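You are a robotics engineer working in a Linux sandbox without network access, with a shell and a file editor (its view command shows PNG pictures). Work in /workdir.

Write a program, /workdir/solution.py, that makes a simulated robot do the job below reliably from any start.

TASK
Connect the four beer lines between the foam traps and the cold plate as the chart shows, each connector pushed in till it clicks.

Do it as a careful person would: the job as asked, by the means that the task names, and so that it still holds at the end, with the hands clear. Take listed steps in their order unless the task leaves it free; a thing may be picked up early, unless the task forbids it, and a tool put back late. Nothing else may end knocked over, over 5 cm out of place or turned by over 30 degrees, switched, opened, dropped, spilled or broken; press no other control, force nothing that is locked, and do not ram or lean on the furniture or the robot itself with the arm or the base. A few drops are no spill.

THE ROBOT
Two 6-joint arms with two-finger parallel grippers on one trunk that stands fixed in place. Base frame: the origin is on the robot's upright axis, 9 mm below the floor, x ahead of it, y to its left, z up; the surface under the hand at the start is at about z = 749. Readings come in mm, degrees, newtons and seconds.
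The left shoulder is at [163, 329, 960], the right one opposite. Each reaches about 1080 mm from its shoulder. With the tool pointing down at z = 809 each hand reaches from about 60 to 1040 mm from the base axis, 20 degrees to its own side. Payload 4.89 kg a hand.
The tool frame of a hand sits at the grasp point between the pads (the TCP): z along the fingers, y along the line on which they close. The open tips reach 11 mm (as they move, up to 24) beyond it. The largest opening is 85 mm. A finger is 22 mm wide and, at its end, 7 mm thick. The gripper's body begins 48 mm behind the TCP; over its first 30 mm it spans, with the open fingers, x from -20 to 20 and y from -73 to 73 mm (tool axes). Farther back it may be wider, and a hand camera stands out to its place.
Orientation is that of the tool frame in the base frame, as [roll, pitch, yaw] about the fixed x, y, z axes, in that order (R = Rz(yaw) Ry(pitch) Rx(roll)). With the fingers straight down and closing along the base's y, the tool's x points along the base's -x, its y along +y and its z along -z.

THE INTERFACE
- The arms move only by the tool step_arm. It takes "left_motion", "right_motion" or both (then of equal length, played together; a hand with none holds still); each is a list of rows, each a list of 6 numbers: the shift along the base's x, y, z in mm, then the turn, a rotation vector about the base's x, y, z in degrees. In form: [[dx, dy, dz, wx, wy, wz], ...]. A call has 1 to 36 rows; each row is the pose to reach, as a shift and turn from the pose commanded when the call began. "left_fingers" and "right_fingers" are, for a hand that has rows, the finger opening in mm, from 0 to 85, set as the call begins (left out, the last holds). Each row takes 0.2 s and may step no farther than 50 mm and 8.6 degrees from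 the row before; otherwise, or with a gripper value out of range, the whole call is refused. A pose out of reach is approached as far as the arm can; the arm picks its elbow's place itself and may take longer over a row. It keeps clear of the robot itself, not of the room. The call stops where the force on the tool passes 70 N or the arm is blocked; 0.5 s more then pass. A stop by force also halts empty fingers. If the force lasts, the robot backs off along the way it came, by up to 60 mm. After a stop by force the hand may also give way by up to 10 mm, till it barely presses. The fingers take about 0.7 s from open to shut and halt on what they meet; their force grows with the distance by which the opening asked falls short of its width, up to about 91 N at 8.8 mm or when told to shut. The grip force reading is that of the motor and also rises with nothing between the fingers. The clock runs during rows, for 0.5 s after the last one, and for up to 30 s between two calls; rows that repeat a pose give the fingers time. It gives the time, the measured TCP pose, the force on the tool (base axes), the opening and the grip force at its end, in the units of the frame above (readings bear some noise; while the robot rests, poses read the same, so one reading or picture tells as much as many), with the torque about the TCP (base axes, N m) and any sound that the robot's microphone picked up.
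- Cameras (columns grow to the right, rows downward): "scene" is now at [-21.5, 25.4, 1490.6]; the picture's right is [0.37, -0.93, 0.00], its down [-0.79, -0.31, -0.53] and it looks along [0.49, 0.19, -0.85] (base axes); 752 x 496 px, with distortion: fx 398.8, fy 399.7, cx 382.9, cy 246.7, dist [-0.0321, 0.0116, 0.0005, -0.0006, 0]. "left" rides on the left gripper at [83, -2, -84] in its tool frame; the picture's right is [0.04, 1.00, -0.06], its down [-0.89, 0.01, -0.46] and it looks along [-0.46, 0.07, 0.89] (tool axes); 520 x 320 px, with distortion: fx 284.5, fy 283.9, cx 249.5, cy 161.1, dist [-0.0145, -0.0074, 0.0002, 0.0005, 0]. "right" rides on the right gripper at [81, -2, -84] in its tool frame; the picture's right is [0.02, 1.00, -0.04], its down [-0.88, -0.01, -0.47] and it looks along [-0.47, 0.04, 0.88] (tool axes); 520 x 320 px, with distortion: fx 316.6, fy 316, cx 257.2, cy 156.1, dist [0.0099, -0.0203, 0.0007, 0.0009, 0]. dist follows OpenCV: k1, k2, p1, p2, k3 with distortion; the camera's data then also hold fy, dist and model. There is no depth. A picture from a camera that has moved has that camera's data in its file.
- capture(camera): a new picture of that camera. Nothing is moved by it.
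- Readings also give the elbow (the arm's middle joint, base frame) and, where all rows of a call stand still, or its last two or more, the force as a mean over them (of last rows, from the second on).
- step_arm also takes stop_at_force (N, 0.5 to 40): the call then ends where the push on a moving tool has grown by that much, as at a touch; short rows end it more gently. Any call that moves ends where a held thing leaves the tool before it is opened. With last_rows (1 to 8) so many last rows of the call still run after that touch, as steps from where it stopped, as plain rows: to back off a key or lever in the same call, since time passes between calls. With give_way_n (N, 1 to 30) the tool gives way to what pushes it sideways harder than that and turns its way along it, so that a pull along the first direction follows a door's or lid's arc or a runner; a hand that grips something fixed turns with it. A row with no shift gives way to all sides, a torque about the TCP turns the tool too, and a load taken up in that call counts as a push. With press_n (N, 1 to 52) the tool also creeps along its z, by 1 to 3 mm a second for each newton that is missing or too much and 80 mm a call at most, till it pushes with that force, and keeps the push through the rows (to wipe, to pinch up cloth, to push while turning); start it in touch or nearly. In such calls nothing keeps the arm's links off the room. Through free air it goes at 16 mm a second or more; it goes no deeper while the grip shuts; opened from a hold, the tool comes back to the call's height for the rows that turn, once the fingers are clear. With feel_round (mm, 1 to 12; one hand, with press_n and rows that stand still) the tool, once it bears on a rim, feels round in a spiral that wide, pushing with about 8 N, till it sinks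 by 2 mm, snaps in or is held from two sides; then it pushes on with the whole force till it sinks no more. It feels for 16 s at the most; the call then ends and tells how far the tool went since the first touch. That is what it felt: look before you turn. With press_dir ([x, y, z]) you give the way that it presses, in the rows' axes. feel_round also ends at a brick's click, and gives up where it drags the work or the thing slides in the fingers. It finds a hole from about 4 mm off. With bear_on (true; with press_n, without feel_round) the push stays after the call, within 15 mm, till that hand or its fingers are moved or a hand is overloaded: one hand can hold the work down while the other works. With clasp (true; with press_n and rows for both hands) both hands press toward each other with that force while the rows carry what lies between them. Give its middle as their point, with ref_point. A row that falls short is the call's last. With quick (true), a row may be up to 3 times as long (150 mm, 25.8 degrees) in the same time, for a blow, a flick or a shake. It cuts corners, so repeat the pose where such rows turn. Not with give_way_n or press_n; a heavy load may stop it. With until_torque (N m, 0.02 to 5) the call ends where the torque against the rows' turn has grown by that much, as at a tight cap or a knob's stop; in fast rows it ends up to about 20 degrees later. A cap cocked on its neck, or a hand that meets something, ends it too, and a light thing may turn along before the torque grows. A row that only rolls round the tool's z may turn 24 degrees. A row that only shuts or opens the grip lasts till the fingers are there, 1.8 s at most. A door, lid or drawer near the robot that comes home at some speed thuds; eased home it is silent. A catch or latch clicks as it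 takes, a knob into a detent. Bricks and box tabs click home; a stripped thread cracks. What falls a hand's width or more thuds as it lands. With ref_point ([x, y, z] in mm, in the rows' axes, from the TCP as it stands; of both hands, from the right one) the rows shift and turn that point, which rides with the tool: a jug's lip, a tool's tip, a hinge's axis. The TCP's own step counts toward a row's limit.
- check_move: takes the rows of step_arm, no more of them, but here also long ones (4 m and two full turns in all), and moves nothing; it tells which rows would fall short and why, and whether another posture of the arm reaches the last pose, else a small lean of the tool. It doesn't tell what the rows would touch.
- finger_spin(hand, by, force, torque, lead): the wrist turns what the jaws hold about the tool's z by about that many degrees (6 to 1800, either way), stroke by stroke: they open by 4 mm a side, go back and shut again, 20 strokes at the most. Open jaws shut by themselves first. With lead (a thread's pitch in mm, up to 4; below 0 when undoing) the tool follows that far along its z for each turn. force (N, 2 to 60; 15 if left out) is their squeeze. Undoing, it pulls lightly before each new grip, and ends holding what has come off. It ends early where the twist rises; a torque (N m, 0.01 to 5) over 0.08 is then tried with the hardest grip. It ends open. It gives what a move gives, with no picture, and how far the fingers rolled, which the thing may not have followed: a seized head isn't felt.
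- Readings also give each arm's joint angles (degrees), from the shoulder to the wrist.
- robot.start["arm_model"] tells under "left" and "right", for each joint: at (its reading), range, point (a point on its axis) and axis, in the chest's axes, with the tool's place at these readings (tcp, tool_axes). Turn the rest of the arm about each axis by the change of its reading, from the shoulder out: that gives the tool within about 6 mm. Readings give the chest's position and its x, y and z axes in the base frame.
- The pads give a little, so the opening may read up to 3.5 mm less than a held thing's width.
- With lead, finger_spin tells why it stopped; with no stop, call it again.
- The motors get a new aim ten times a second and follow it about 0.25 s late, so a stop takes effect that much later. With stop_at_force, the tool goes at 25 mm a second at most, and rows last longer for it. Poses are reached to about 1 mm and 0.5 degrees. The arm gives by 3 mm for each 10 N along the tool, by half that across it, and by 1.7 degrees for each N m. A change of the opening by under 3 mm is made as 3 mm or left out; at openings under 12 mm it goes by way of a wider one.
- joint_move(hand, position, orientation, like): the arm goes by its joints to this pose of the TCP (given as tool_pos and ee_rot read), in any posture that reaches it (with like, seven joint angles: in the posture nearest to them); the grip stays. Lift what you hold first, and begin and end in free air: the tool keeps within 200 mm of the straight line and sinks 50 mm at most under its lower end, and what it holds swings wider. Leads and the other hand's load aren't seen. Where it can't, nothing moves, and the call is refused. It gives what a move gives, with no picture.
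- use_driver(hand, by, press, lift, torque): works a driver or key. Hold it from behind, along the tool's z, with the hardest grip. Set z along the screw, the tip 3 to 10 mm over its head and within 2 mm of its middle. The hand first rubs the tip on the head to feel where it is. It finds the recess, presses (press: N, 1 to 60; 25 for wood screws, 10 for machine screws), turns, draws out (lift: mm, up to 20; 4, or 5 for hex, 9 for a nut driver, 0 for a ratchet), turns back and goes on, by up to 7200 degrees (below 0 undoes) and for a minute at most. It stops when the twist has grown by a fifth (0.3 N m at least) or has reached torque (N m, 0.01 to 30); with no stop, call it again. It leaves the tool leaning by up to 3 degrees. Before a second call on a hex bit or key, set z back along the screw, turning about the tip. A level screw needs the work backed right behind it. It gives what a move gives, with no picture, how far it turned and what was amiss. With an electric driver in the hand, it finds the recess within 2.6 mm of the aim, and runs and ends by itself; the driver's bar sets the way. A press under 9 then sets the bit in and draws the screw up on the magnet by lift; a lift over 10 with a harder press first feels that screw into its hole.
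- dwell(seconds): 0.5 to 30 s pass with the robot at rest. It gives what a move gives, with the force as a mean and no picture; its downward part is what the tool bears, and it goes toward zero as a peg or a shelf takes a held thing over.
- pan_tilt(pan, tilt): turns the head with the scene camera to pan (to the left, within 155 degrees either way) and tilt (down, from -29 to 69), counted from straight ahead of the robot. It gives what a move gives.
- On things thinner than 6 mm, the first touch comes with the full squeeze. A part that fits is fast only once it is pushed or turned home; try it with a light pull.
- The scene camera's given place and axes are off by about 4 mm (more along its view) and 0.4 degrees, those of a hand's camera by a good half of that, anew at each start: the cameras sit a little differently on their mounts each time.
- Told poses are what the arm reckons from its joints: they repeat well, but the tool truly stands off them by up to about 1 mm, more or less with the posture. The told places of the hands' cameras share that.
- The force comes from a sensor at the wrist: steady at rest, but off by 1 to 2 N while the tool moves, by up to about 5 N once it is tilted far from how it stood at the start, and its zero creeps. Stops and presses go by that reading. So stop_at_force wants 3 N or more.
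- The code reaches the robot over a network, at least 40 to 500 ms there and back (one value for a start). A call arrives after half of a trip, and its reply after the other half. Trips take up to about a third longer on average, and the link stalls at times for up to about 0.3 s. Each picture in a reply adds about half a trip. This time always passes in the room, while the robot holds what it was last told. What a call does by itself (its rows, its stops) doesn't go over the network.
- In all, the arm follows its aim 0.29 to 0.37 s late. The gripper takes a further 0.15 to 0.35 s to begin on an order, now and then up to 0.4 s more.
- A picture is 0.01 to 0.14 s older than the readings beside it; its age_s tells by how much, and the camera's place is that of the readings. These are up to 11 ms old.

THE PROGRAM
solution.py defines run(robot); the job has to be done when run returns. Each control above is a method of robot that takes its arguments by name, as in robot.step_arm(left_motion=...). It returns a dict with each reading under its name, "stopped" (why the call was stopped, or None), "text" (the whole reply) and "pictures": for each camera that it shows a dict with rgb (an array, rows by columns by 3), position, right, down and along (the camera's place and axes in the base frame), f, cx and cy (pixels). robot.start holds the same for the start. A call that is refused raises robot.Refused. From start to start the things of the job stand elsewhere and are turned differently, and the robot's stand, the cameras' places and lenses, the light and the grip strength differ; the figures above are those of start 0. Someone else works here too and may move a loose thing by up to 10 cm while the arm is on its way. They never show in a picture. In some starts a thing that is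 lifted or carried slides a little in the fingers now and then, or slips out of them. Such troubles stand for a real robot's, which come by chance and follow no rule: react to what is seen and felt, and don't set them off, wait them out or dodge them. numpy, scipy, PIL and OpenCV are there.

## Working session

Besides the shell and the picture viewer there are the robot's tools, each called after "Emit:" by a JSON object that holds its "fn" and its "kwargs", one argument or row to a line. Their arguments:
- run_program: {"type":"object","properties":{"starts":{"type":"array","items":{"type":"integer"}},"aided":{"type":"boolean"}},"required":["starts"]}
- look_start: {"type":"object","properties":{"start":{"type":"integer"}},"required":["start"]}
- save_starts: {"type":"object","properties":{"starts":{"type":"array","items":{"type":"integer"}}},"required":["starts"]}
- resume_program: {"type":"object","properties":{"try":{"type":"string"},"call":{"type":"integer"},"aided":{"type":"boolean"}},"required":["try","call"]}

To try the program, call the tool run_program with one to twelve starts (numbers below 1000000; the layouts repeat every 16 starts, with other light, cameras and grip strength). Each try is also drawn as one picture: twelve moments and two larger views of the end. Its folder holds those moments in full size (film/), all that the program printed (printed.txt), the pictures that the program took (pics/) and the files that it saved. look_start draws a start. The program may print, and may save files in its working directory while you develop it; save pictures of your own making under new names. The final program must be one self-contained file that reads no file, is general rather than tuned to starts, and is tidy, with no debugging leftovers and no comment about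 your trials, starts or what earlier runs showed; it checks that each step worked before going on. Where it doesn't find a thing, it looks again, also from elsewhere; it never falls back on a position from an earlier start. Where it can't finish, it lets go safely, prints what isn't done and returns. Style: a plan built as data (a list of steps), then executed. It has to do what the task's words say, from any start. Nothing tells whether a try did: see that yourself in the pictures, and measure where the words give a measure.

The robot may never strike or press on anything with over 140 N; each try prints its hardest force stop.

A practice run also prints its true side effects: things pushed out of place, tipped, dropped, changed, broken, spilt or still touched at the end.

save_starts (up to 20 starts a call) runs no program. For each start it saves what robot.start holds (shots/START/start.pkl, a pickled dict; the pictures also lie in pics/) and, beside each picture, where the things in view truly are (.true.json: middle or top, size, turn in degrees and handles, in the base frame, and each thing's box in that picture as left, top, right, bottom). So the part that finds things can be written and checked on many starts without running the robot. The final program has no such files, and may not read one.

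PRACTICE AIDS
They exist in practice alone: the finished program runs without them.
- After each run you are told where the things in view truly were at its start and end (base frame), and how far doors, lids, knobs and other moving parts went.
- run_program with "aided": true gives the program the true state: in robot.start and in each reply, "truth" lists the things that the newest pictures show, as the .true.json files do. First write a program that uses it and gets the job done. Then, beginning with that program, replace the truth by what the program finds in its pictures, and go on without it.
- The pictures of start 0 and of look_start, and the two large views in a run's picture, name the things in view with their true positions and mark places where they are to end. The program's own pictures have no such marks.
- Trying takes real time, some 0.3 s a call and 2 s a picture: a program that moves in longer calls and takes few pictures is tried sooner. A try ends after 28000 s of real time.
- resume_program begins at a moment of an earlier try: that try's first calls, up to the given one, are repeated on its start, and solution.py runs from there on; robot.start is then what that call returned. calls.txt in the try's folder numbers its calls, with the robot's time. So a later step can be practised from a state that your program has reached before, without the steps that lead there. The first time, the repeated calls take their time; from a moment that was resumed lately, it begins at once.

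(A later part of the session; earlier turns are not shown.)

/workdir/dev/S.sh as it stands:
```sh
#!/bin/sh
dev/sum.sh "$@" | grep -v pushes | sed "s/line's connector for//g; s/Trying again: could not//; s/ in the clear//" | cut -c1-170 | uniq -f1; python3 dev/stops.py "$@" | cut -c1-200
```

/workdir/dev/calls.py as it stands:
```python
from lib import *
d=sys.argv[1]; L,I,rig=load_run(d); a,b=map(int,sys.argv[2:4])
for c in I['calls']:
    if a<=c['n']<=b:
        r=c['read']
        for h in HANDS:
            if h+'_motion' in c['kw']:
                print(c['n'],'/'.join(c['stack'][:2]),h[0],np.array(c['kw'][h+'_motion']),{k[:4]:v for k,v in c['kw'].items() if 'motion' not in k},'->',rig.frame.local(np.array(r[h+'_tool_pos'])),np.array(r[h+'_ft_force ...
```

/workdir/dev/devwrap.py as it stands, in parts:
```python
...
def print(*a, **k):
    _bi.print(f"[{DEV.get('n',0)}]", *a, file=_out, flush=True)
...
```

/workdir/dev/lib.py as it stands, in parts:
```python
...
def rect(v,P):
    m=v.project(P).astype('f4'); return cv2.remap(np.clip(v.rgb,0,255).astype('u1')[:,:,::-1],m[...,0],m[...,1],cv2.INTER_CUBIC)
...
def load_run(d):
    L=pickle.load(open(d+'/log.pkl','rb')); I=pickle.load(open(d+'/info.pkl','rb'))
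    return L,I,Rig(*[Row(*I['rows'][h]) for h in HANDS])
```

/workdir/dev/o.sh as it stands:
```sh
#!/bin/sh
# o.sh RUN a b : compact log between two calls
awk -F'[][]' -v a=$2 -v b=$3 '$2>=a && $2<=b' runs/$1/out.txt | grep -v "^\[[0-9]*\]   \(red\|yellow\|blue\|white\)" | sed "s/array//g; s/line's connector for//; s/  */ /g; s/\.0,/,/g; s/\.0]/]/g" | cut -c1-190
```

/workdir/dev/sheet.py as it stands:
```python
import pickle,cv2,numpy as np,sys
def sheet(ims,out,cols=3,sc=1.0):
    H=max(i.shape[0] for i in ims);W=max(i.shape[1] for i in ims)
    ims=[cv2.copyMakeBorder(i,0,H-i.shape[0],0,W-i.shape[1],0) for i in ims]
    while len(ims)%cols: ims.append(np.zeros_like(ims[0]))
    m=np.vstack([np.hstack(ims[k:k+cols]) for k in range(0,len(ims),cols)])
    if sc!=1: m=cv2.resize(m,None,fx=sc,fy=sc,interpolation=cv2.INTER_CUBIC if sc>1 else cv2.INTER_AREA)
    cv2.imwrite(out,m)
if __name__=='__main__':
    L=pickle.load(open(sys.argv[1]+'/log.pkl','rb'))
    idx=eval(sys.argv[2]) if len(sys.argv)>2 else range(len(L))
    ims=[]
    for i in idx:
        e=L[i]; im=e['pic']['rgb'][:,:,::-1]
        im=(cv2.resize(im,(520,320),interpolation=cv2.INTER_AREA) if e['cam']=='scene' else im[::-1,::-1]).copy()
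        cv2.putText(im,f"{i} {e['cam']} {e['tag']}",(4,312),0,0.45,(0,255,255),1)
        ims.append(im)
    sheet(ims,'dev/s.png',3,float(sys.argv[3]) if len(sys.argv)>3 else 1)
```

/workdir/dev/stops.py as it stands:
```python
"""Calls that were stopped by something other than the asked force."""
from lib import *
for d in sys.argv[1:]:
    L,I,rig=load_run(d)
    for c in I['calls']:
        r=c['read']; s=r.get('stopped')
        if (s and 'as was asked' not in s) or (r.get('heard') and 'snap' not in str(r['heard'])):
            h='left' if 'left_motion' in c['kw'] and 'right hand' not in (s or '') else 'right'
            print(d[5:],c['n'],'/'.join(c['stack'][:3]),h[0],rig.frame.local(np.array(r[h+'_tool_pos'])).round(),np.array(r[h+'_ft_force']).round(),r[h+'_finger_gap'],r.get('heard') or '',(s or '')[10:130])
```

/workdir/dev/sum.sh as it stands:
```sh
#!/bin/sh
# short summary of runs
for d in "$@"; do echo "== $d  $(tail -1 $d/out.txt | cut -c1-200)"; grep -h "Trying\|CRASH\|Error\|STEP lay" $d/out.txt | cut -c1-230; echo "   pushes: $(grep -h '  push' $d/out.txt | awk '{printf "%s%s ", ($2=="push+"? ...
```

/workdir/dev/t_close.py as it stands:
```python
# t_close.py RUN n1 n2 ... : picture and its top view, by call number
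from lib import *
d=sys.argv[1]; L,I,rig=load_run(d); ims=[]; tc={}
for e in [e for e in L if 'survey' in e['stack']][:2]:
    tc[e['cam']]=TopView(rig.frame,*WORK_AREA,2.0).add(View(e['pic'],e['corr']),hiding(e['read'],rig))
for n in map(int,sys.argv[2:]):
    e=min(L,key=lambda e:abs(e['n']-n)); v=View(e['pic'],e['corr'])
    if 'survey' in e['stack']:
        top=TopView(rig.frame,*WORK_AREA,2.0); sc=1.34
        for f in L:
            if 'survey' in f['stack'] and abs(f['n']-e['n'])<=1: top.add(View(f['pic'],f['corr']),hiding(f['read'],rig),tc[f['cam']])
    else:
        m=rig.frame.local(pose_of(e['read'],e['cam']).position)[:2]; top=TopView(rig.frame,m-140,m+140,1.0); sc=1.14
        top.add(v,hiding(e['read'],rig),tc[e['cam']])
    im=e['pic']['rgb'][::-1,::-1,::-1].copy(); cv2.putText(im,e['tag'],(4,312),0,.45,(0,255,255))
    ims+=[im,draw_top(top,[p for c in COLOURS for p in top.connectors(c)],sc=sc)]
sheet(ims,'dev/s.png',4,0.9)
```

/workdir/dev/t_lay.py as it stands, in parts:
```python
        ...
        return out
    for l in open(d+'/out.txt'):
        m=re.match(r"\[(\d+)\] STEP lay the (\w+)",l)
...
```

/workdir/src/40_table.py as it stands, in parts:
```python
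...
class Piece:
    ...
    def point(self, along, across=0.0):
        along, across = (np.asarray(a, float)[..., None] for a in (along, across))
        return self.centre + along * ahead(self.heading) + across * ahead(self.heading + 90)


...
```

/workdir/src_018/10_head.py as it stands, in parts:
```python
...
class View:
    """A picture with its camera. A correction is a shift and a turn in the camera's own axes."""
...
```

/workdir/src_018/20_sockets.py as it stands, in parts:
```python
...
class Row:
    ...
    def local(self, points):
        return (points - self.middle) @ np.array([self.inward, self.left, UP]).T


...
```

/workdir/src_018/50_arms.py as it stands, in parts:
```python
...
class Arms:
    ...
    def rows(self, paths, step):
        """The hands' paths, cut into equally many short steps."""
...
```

```bash
cd /workdir && sed -i 's/ | uniq -f1//' dev/S.sh && cat > dev/t_seq.py <<'EOF'
# t_seq.py RUN [a b]: all surveys of a run as photo top views, with the next step
from lib import *
import re
d=sys.argv[1]; L,I,rig=load_run(d); a,b=(map(int,sys.argv[2:4]) if len(sys.argv)>2 else (0,9999)); ims=[]
steps=[(int(m[1]),m[2]) for l in open(d+'/out.txt') if (m:=re.match(r"\[(\d+)\] STEP (.*)",l))]
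S=[e for e in L if 'survey' in e['stack']]
X,Y=np.meshgrid(np.arange(30,-300,-1.3),np.arange(400,-420,-1.3),indexing='ij'); P=rig.frame.point(X,Y,6)
for f,g in zip(S[::2],S[1::2]):
    if not a<=g['n']<=b: continue
    im=np.where((Y>0)[...,None],rect(View(f['pic'],f['corr']),P),rect(View(g['pic'],g['corr']),P)).copy()
    s=next((w for n,w in steps if n==g['n']),'').replace("line's connector for ",'')
    cv2.putText(im,f"{g['n']} {s}",(4,im.shape[0]-6),0,.5,(255,255,255),1); ims.append(im)
sheet(ims[:15],'dev/s.png',3,1.0)
EOF
python3 dev/t_seq.py runs/019_start29; cp dev/s.png dev/s2.png; python3 dev/t_close.py runs/019_start72 264 267
```

```text
(no output)
```

View /workdir/dev/s2.png

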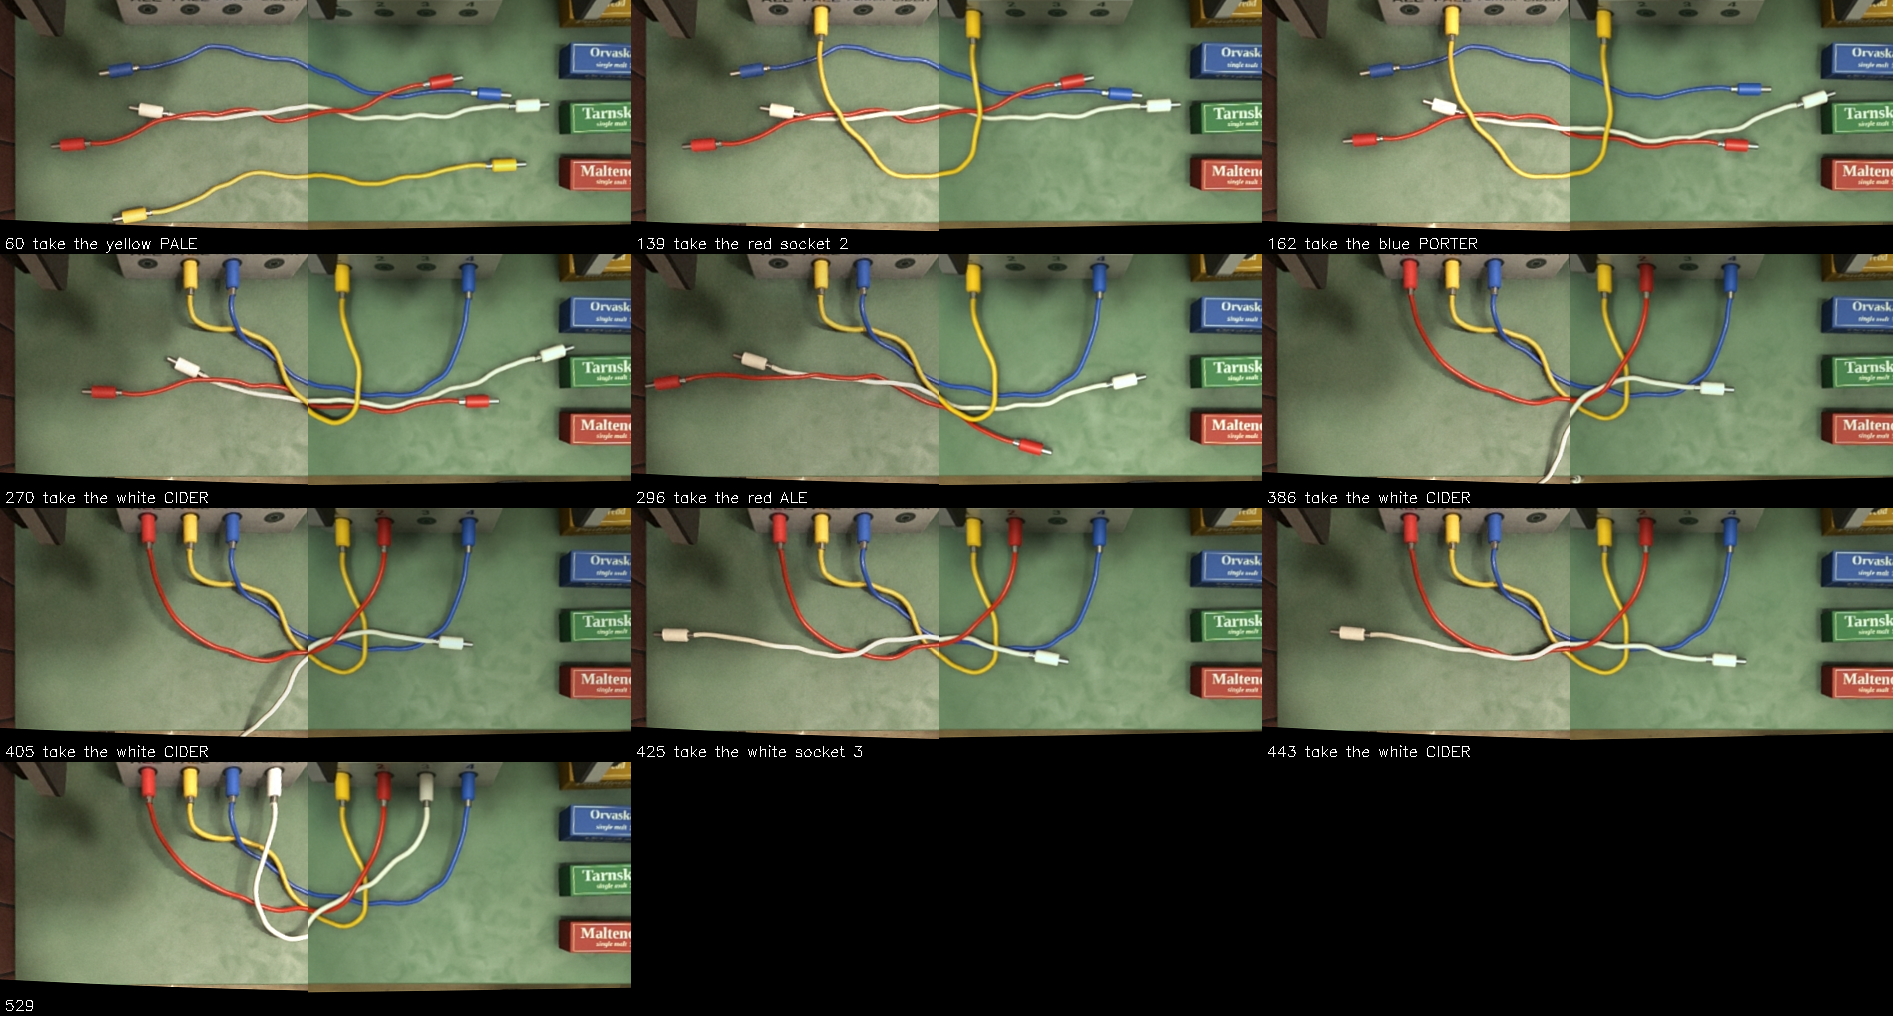

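View /workdir/dev/s.png

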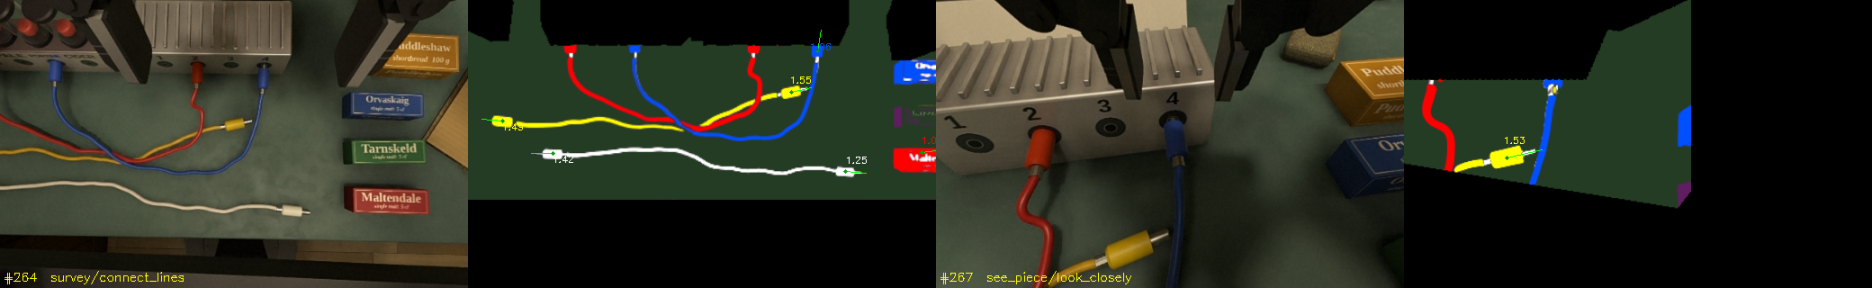

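```bash
cd /workdir && dev/o.sh 019_start72 222 268 | cut -c1-200; python3 dev/calls.py runs/019_start72 245 262 | cut -c1-170; cd dev; python3 - <<'EOF'
from lib import *
L,I,rig=load_run('../runs/019_start72')
for e in L:
    if 225<e['n']<320 or e['n']>540: print(e['tag'],[(t['name'][:4],rig.rows['right'].local(np.array(t['centre'])).round(1).tolist(),t.get('tilt')) for t in e['truth'] if t['name'] in('blue connector','red connector') and rig.frame.local(np.array(t['centre']))[1]<0])
EOF
```

```text
[222] push+ 12 2.4 [-7.8 -1.3 -0.4] []
[222] push 0 -8 2.4
[227] push+ 12 6.2 [-1.5 -0.8 1.6] []
[227] push 0 0 6.2
[227] STEP ease the pin in
[228] push+ 16 8.7 [-7.8 -0.3 -0.4] []
[229] push+ 0 8.7 [-1. -1.5 -2.8] []
[230] caught 5.8
[231] STEP push till it clicks
[232] push+ 24 13.8 [-7.4 -0.4 -3. ] ['snap']
[233] push+ 0 13.8 [ 0.1 -0.2 -3.8] ['snap']
[233] STEP try it with a light pull
[234] pull 13.8 [ 0.5 -0.1 -2.8] ['snap'] True
[239] STEP push home the blue socket 4
[241] held [412.1 -18.4 769.4] [([432, 291, 770], 90), ([413, -18, 770], 90)] [0.2 0.6 0.3]
[241] STEP feel for the socket
[247] push+ 12 2.7 [-11.1 0.8 1.5] []
[247] push 0 -8 2.7
[251] push+ 12 8.6 [-7.1 -1.5 1.3] []
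[251] push 0 0 8.6
[251] STEP ease the pin in
[252] push+ 0 8.6 [-0.7 0.4 -0.3] []
[253] caught 6.6
[254] STEP push till it clicks
[255] push+ 24 13.6 [-10.7 -0.2 4.2] ['snap']
[256] push+ 0 13.5 [1.5 1.6 1.9] ['snap']
[256] STEP try it with a light pull
[257] pull 7.9 [-3.7 0.5 1. ] ['snap'] True
[264] Trying again: the blue socket 4 has come out
[264] plan yellow 11.7 [None, (11, 0.2)] [('yellow', 'left', 7.8, 22, 3.2)]
[264] plan blue -4.9 [(16, 0.7)] []
[264] plan white 20.6 [None, (11, 0.2)] [('white', 'left', 7.8, 11, 3.1)]
[264] STEP take the blue socket 4
[267] close (([ 396.9, -151. , 738.4]), ([ -35.8, -132.1, 0. ]), -170, 1.1) None [([432, 291, 770], 90), ([432, -17, 769], 94)]
[267] Trying again: could not take the blue socket 4: there is no room for the fingers
245 settle/touch r [ 0.3  0.1 -0.1  0.1  0.  -0. ] {} -> [ -43.9 -211.6   58.4] [ 0.1  0.4 -0.4] 15.1  
246 shift/touch r [19.1  0.4  0.   0.   0.   0. ] {'stop': 4} -> [ -32.1 -211.4   58.2] [-1.2  0.4 -0.1] 15.1  stopped in row 12 (right hand)
247 shift/press r [ 3.5  0.1 -0.6  0.   0.   0. ] {} -> [ -32.  -211.5   58.3] [-11.1   0.8   1.5] 15.1  
248 withdraw/find_socket r [-6.4  0.   0.5 -0.1  0.4  0.1] {} -> [ -34.4 -211.4   57.9] [-0.4  0.3  0. ] 15.1  
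249 touch/find_socket r [-0.3  8.   0.1  0.2 -0.4 -0.1] {} -> [ -35.1 -203.7   58.3] [-0.3 -0.1 -0.3] 15.1  
250 shift/touch r [12.9  0.2  0.   0.   0.   0. ] {'stop': 4} -> [ -24.5 -203.7   57.7] [-0.5  0.4 -0.5] 15.1  stopped in row 11 (right hand)
251 shift/press r [ 3.8  0.1 -0.5  0.   0.   0. ] {} -> [ -23.5 -203.4   57.9] [-7.1 -1.5  1.3] 15.1  
252 shift/press r [-2.4 -0.3 -0.3  0.   0.   0. ] {} -> [ -23.6 -203.5   57.8] [-0.7  0.4 -0.3] 15.1  
253 shift/is_caught r [-0.   2.5  0.   0.   0.   0. ] {} -> [ -23.6 -203.1   57.8] [-0.9 -6.2  0.8] 15.1  
254 shift/is_caught r [ 0.  -2.5  0.   0.   0.   0. ] {} -> [ -23.7 -203.4   57.8] [-0.4 -0.9 -0.3] 15.1  
255 shift/press r [ 7.8 -0.1 -0.5  0.   0.   0. ] {} -> [ -18.5 -203.8   58. ] [-10.7  -0.2   4.2] 15.1 snap 
256 shift/press r [-3.6 -0.2 -0.1  0.   0.   0. ] {} -> [ -18.7 -203.8   57.8] [1.5 1.6 1.9] 15.1  
257 shift/pull r [-10.   -0.2   0.    0.    0.    0. ] {'stop': 5} -> [ -24.3 -203.6   57.8] [-3.7  0.5  1. ] 15.1  stopped in row 12 (right hand)
258 set_fingers/rise r [0. 0. 0. 0. 0. 0.] {'righ': 28.0} -> [ -23.  -204.3   56.6] [0.2 0.  0. ] 28.4  
259 rise/plug r [-3.5 -0.1 68.1  0.   0.   0. ] {'stop': 8} -> [ -26.3 -204.4  125.6] [0.1 0.7 0.1] 28.4  
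261 travel/plug r [-75.   31.6 182.   -0.6  28.1  -0. ] {'righ': 28.0} -> [-101.  -171.2  306.8] [ 0.  -0.3 -0.9] 28.4  
262 set_fingers/travel r [0. 0. 0. 0. 0. 0.] {'righ': 85.0} -> [-100.9 -171.3  306.8] [ 0.   0.  -0.8] 85.3  
#241  plug/execute [('red ', [-11.3, 25.2, 1.1], 90), ('blue', [-36.1, -73.4, 0.1], 90)]
#263  survey/connect_lines [('red ', [-11.3, 25.2, 0.1], 90), ('blue', [-17.1, -72.7, -0.9], 94)]
#264  survey/connect_lines [('red ', [-11.3, 25.2, 0.1], 90), ('blue', [-17.1, -72.7, -0.9], 94)]
#267  see_piece/look_closely [('red ', [-11.3, 25.2, 0.1], 90), ('blue', [-17.1, -72.7, -0.9], 94)]
#271  survey/connect_lines [('red ', [-11.3, 25.2, 0.1], 90), ('blue', [-17.1, -72.7, -0.9], 94)]
#272  survey/connect_lines [('red ', [-11.3, 25.2, 0.1], 90), ('blue', [-17.1, -72.7, -0.9], 94)]
#275  see_piece/look_closely [('red ', [-11.3, 25.2, 0.1], 90), ('blue', [-17.1, -72.7, -0.9], 94)]
#279  survey/connect_lines [('red ', [-11.3, 25.2, 0.1], 90), ('blue', [-17.1, -72.7, -0.9], 94)]
#280  survey/connect_lines [('red ', [-11.3, 25.2, 0.1], 90), ('blue', [-17.1, -72.7, -0.9], 94)]
#283  see_piece/look_closely [('red ', [-11.3, 25.2, 0.1], 90), ('blue', [-17.1, -72.7, -0.9], 94)]
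#286  see_piece/look_closely [('red ', [-11.3, 25.2, 0.1], 90), ('blue', [-17.1, -72.7, -0.9], 94)]
#290  see_piece/look_closely [('red ', [-11.3, 25.2, 0.1], 90), ('blue', [-17.1, -72.7, -0.9], 94)]
#293  see_piece/look_closely [('red ', [-11.3, 25.2, 0.1], 90), ('blue', [-17.1, -72.7, -0.9], 94)]
#296  survey/connect_lines [('red ', [-11.3, 25.2, 0.1], 90), ('blue', [-17.1, -72.7, -0.9], 94)]
#297  survey/connect_lines [('red ', [-11.3, 25.2, 0.1], 90), ('blue', [-17.1, -72.7, -0.9], 94)]
#300  see_piece/look_closely [('red ', [-11.3, 25.2, 0.1], 90), ('blue', [-17.1, -72.7, -0.9], 94)]
#315  survey/connect_lines [('red ', [-11.3, 25.2, 0.1], 90), ('blue', [-180.7, -102.7, -29.9], 86)]
#316  survey/connect_lines [('red ', [-11.3, 25.2, 0.1], 90), ('blue', [-180.7, -102.7, -29.9], 86)]
#319  see_piece/look_closely [('red ', [-11.3, 25.2, 0.1], 90), ('blue', [-180.7, -102.7, -29.9], 86)]
#546  survey/connect_lines [('red ', [-11.3, 25.2, 0.1], 91), ('blue', [-11.1, -73.8, 0.1], 91)]
#547  survey/connect_lines [('red ', [-11.3, 25.2, 0.1], 91), ('blue', [-11.1, -73.8, 0.1], 91)]
```

```bash
cd /workdir && cat dev/ends.sh; python3 - <<'EOF'
import glob,re
n=0
for f in sorted(glob.glob('runs/01[5-9]*/out.txt')):
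    last=None
    for l in open(f):
        w=l.split()
        if len(w)>3 and w[1]=='push+': last=float(w[3])
        if len(w)>2 and w[1]=='pull':
            n+=1
            if last-float(w[2])>0.35 or 'snap' not in l: print(f,last,l.strip())
print(n)
EOF
cat > dev/seat.py <<'EOF'
# true seat of each connector in the last survey
from lib import *
for d in sys.argv[1:]:
    L,I,rig=load_run(d); out={}
    for e in L[-2:]:
        for t in e['truth'] or []:
            if 'connector' in t['name']:
                p=np.array(t['centre']); h='left' if rig.frame.local(p)[1]>0 else 'right'; q=rig.rows[h].local(p)
                out[h[0],round(1.5-q[1]/rig.rows[h].pitch)]=f"{t['name'][0]}{q[0]:.0f}"
    print(d[5:],' '.join(out[k] for k in sorted(out)))
EOF
python3 dev/seat.py runs/01[89]*
```

```text
#!/bin/sh
# one line per survey
for d in "$@"; do echo == $d; python3 - $d <<'P'
import re,sys,collections
S=collections.OrderedDict()
for l in open(sys.argv[1]+'/out.txt'):
    m=re.match(r'\[(\d+)\]   (red|yellow|blue|white) (left|right) (.*)',l)
    if m:
        v=re.findall(r'-?\d+\.?\d*',m[4]); S.setdefault(m[1],[]).append(m[2][0]+m[3][0].upper()+(f" {float(v[0]):.0f},{float(v[1]):.0f},{v[3]}" if len(v)>3 else ' -'+v[-1]))
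last=None
for k,v in S.items():
    if v!=last: print(k,' | '.join(v))
    last=v
P
done
runs/015_start15/out.txt -11.6 [218]   pull -12.5 [ 1.8 -0.5  0.7] ['snap'] True
runs/015_start15/out.txt -10.9 [263]   pull -13.2 [ 0.6 -0.6  2.6] ['snap'] True
runs/015_start15/out.txt -14.3 [322]   pull -20.7 [0.9 0.3 1.2] ['snap'] False
runs/015_start15/out.txt -13.0 [445]   pull -13.7 [1.9 0.  1.3] ['snap'] True
runs/015_start26/out.txt -12.1 [201]   pull -15.6 [ 0.9 -0.2  0. ] ['snap'] True
runs/015_start26/out.txt -11.9 [540]   pull -12.3 [-0.2 -0.3  0.3] ['snap'] True
runs/015_start9/out.txt -16.8 [156]   pull -23.5 [0.1 0.5 0.3] ['snap'] False
runs/018_start26/out.txt 14.0 [150]   pull 13.6 [ 0.5  0.1 -0.1] ['snap'] True
runs/018_start28/out.txt 13.4 [125]   pull 13.0 [-0.1  1.  -0.2] ['snap'] True
runs/018_start28/out.txt 13.6 [234]   pull 13.2 [0.  0.3 0.4] ['snap'] True
runs/018_start29/out.txt 14.2 [155]   pull 13.8 [-0.3 -0.7  0. ] ['snap'] True
runs/018_start31/out.txt 13.4 [128]   pull 12.8 [-0.1  0.5  0. ] ['snap'] True
runs/019_start70/out.txt 13.9 [199]   pull 13.5 [-0.8 -0.4  0.2] ['snap'] True
runs/019_start72/out.txt 13.5 [257]   pull 7.9 [-3.7  0.5  1. ] ['snap'] True
runs/019_start72/out.txt 13.8 [444]   pull 13.4 [-1.4  0.1  1.1] ['snap'] True
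211
018_start19 r-11 y-12 b-12 w-12 y-12 r-12 w-12 b-12
018_start20 
018_start22 
018_start24 r-11 y-11 b-11 w-12 y-13 r-13 w-12 b-12
018_start25 r-12 y-12 b-11 w-12 y-12 r-11 w-12 b-12
018_start26 r-13 y-13 b-13 w-13 y-13 r-13 w-13 b-13
018_start28 r-12 y-11 b-11 w-12 y-11 r-11 w-10 b-11
018_start29 y-246 r-13 b-12 w-13 r-71 w-12 b-12 y-186
018_start31 r-11 y-12 b-12 w-12 y-12 r-12 w-12 b-11
018_start58 r-13 y-13 b-13 w-13 y-13 r-13 w-13 b-13
019_start24 r-11 y-11 b-11 w-11 y-12 r-12 w-12 b-12
019_start25 r-11 y-11 b-11 w-11 y-11 r-11 w-12 b-12
019_start29 r-13 y-12 b-12 w-13 y-13 r-12 w-13 b-12
019_start60 r-12 y-12 b-13 w-12 y-12 r-11 w-11 b-11
019_start61 r-13 y-12 b-12 w-13 y-12 r-12 w-13 b-13
019_start63 r-11 b-13 w-12 y-438 r-11 w-12 b-11 y-46
019_start64 r-12 y-12 b-12 w-12 y-12 r-12 w-12 b-13
019_start68 
019_start70 
019_start72 r-11 y-11 b-11 w-14 y-11 r-11 w-12 b-11
019_start73 r-11 y-11 b-11 w-12 y-10 r-11 w-11 b-11
019_start74 r-12 y-12 b-13 w-13 y-13 r-13 w-13 b-13
```

```bash
cd /workdir && dev/o.sh 019_start72 488 550 | cut -c1-200; python3 dev/calls.py runs/019_start72 505 522 | cut -c1-170; cd dev; python3 - <<'EOF'
from lib import *
L,I,rig=load_run('../runs/019_start72')
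for e in L:
    if e['n']>490: print(e['tag'],[(t['name'][:4],t['centre'],rig.rows['left'].local(np.array(t['centre'])).round(1).tolist(),t.get('tilt')) for t in e['truth'] if 'connector' in t['name'] and rig.frame.local(np.array(t['centre']))[1]>0])
EOF
```

```text
[488] STEP carry the white line to its sockets
[492] STEP push home the white CIDER
[494] held [407.4 241. 770. ] [([408, 241, 771], 90), ([398, 31, 815], 90)] [ 1.2 -0.1 -0.2]
[494] STEP feel for the socket
[500] push+ 12 2.0 [-10.3 0.7 2.5] []
[500] push 0 -8 2.0
[507] push+ 12 4.4 [-3.2 1.4 0.2] []
[507] push 0 0 4.4
[507] STEP ease the pin in
[508] push+ 16 7.1 [-3.8 0.6 1.2] []
[509] push+ 0 7.2 [ 0.1 0.1 -0.7] []
[510] caught 7.3
[511] STEP push till it clicks
[512] push+ 24 12.2 [-8.9 -0.8 0.7] ['snap']
[513] push+ 0 12.2 [ 0.2 -0.2 -0.8] ['snap']
[513] STEP try it with a light pull
[514] pull 12.2 [0.7 0.3 0.5] ['snap'] True
[519] STEP push home the white socket 3
[521] held [411.3 30.6 769.6] [([431, 242, 770], 90), ([411, 31, 770], 90)] [-0.1 0.1 0.4]
[521] STEP feel for the socket
[527] push+ 12 3.6 [-11.7 -2.9 2.7] []
[527] push 0 -8 3.6
[534] push+ 12 7.5 [-4.6 -2.2 3. ] []
[534] push 0 0 7.5
[534] STEP ease the pin in
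[535] push+ 0 7.5 [-0.6 -1. 2.8] []
[536] caught 4.4
[537] STEP push till it clicks
[538] push+ 24 12.6 [-7.1 -0.3 4.6] ['snap']
[539] push+ 0 12.7 [-2.5 -1.8 3.3] ['snap']
[539] STEP try it with a light pull
[540] pull 12.7 [ 0. -0.1 0.8] ['snap'] True
[547] All four lines are connected as the chart shows.
505 settle/touch l [ 0.3 -0.3  0.1  0.1  0.1  0.1] {} -> [-36.5  56.4  59.2] [1.  0.2 0. ] 15.7  
506 shift/touch l [13.3  0.3  0.   0.   0.   0. ] {'stop': 4} -> [-31.7  56.2  58.6] [ 0.8  0.  -0.1] 15.7  stopped in row 7 (left hand): 
507 shift/press l [ 3.9  0.1 -0.1  0.   0.   0. ] {} -> [-28.7  56.3  59.1] [-3.2  1.4  0.2] 15.7  
508 shift/press l [ 3.9  0.4 -0.1  0.   0.   0. ] {} -> [-26.   56.7  59.1] [-3.8  0.6  1.2] 15.7  
509 shift/press l [-1.7  0.   0.3  0.   0.   0. ] {} -> [-26.   56.7  59. ] [ 0.1  0.1 -0.7] 15.7  
510 shift/is_caught l [-0.   2.5  0.   0.   0.   0. ] {} -> [-26.   57.1  59.1] [ 0.6 -7.2 -1.7] 15.7  
511 shift/is_caught l [ 0.  -2.5  0.   0.   0.   0. ] {} -> [-26.   56.7  59.1] [ 1.1 -1.3 -2.9] 15.7  
512 shift/press l [ 8.   0.2 -0.5  0.   0.   0. ] {} -> [-20.9  56.6  59.2] [-8.9 -0.8  0.7] 15.7 snap 
513 shift/press l [-3.4  0.  -0.4  0.   0.   0. ] {} -> [-21.   56.6  59.1] [ 0.2 -0.2 -0.8] 15.7  
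514 shift/pull l [-10.   -0.2   0.    0.    0.    0. ] {'stop': 5} -> [-21.   56.6  59. ] [0.7 0.3 0.5] 15.7  stopped in row 5 (left hand): 
515 set_fingers/rise l [0. 0. 0. 0. 0. 0.] {'left': 28.0} -> [-21.   56.6  59. ] [0.3 0.2 0.1] 28.4  
516 rise/plug l [-3.5  0.  66.5  0.   0.   0. ] {'stop': 8} -> [-24.9  56.9 125. ] [ 1.   0.1 -0.3] 28.4  
518 travel/plug l [-72.6 109.5 179.3  -0.3  28.1   0.2] {'left': 28.0} -> [-95.6 168.1 304.3] [-1.2  0.5  0.9] 28.4  
519 set_fingers/travel l [0. 0. 0. 0. 0. 0.] {'left': 85.0} -> [-95.6 168.  304.3] [-1.4  0.5  1. ] 85.3  
520 haul/plug r [ 13.    0.2 -45.   -0.   -0.    0. ] {'stop': 16} -> [ -44.6 -154.6   57.5] [-0.1  0.1  0.4] 15.7  
522 touch/find_socket r [ 0.6 -8.   0.   0.   0.   0. ] {} -> [ -44.3 -161.8   57.4] [-0.2  0.4  0.3] 15.7  
#494  plug/execute [('red ', [430.0, 389.0, 770.0], [-11.3, 73.8, 0.1], 91), ('yell', [431.0, 340.0, 770.0], [-11.4, 24.8, 0.1], 90), ('blue', [432.0, 291.0, 770.0], [-11.4, -24.2, 0.1], 91), ('whit', [408.0, 241.0, 771.0], [-36.5, -73.7, 1.1], 90)]
#521  plug/execute [('red ', [430.0, 389.0, 770.0], [-11.3, 73.8, 0.1], 91), ('yell', [431.0, 340.0, 770.0], [-11.4, 24.8, 0.1], 90), ('blue', [432.0, 291.0, 770.0], [-11.4, -24.2, 0.1], 91), ('whit', [431.0, 242.0, 770.0], [-13.5, -73.2, 0.1], 90)]
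#546  survey/connect_lines [('red ', [430.0, 389.0, 770.0], [-11.3, 73.8, 0.1], 91), ('yell', [431.0, 340.0, 770.0], [-11.4, 24.8, 0.1], 91), ('blue', [432.0, 291.0, 770.0], [-11.4, -24.2, 0.1], 91), ('whit', [431.0, 242.0, 770.0], [-13.5, -73.2, 0.1], 91)]
#547  survey/connect_lines [('red ', [430.0, 389.0, 770.0], [-11.3, 73.8, 0.1], 91), ('yell', [431.0, 340.0, 770.0], [-11.4, 24.8, 0.1], 91), ('blue', [432.0, 291.0, 770.0], [-11.4, -24.2, 0.1], 91), ('whit', [431.0, 242.0, 770.0], [-13.5, -73.2, 0.1], 91)]
```

```bash
cd /workdir && python3 dev/calls.py runs/019_start24 438 444 | cut -c1-170;  dev/o.sh 019_start24 432 444 | cut -c1-200; python3 dev/calls.py runs/019_start61 297 304 | cut -c1-170; dev/o.sh 019_start61 292 304 | cut -c1-200;python3 dev/calls.py runs/019_start61 329 336 | cut -c1-170; python3 dev/t_seq.py runs/019_start61
```

```text
438 settle/land l [ 0.5 -0.4 -0.9 -0.   0.1  0.2] {} -> [-170.9  225.5   44.5] [-0.3 -2.1 -0.2] 29.9  
439 settle/land l [-0.1 -0.6  0.  -0.   0.1  0.2] {} -> [-170.3  224.8   44.5] [-0.6 -2.1  0.2] 29.9  
440 land/close_on l [ -6.8   3.1 -14.4  -0.1   0.1  -0.2] {'stop': 7} -> [-176.7  227.4   31.4] [-0.9 -2.3  0.6] 29.9  stopped in row 6 (left hand): 
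441 close_on/take l [-0.6  0.3 -1.3 -0.   0.  -0. ] {'left': 0.0} -> [-177.7  227.6   31.2] [-1.4 -2.3 -0.2] 15.3  stopped in row 1 (left hand): 
442 close_on/take l [0. 0. 0. 0. 0. 0.] {} -> [-177.4  227.7   31.1] [-1.1 -1.8 -0.4] 15.3  
443 haul/lift l [ -0.3 -14.   54.9   0.    0.    0. ] {'stop': 16} -> [-178.7  213.2   86.4] [-0.6 -1.9  0. ] 15.3  
[433] plan white 13.6 [None, (11, 0.2)] [('white', 'left', 7.8, 11, 3.1)]
[433] STEP take the white CIDER
[436] close (([254.6, 417.8, 738.6]), ([-0.4, 1.1, 0. ]), 1, 1.5) (11, 29.6, 3.1) [([256, 419, 739], 90), ([235, -71, 739], 90)]
[442] took 1.3 15.3 [-1.1 -1.8 -0.4] [-0.3 -0.4 1. 0.1 -0.1 0.2]
[442] STEP lay the white CIDER in the clear
[444] lay [-97.1 243.9 31.1] [79.9 17.9 0. -0. 0. 2.4]
297 travel/see_piece l [  15.9   -4.  -185.     4.3  -22.6   83. ] {'left': 36.0} -> [-125.2  170.3  129.7] [0.8 0.  0.4] 35.9  
299 close_on/take l [  8.5  11.5 -87.8   0.   -0.   -1.1] {'left': 22.6} -> [-123.8  185.4   42.2] [ 0.6  0.2 -0.4] 22.9  
300 land/close_on l [  2.3   1.9 -15.8  -0.3   0.1  -0.2] {'stop': 7} -> [-122.3  187.1   31.4] [ 1.  -0.7  0.4] 22.9  stopped in row 6 (left hand): 
301 close_on/take l [0. 0. 0. 0. 0. 0.] {'left': 0.0} -> [-119.1  186.6   39.4] [-0.7 -0.7  4.5] 16.3  stopped in row 1 (left hand): 
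302 close_on/take l [0. 0. 0. 0. 0. 0.] {} -> [-118.8  186.7   39.2] [-1.8 -2.2  5.2] 15.5  
303 haul/lift l [ -8.7 -11.   54.8   0.    0.    0. ] {'stop': 16} -> [-121.2  173.3   91.2] [ 0.3  0.1 -1.3] 15.5  
[295] plan red 21.4 [(16, 0.7), None] [('red', 'right', 7.8, 11, 4.4)]
[295] plan white 15.6 [None, (11, 0.2)] [('white', 'left', 7.8, 11, 4.4)]
[295] STEP take the white CIDER
[298] close (([846.1, 242.6, 738. ]), ([1.4, 1.5, 0. ]), -1, 1.11) (11, 22.6, 4.2) [([844, 242, 739], 90), ([552, -154, 739], 90)]
[302] took 5.0 15.5 [-1.8 -2.2 5.2] [ 2.7 -3.4 12.8 -0.7 -0.8 -0.1]
[302] STEP lay the white CIDER in the clear
[304] lay [-95.6 222.4 39.2] [38.2 18.6 0. 0. 0. 7.1]
332 travel/see_piece r [ -55.    20.  -177.9  -18.1   -5.   -86.3] {'righ': 36.0} -> [-150.7 -185.6  129.9] [-0.7  0.5  1. ] 36.3  
333 travel/see_piece r [0. 0. 0. 0. 0. 0.] {} -> [-150.5 -185.7  129.8] [-0.9  0.3  0.7] 36.3  
335 travel/park r [ 55.5 -11.9 177.8  14.2   5.8  86.6] {'righ': 36.0} -> [ -97.5 -167.1  307.5] [-1.   0.5  0.8] 36.3  
336 set_fingers/travel r [0. 0. 0. 0. 0. 0.] {'righ': 85.0} -> [ -97.5 -167.1  307.6] [-1.3  0.6  1. ] 85.1  
```

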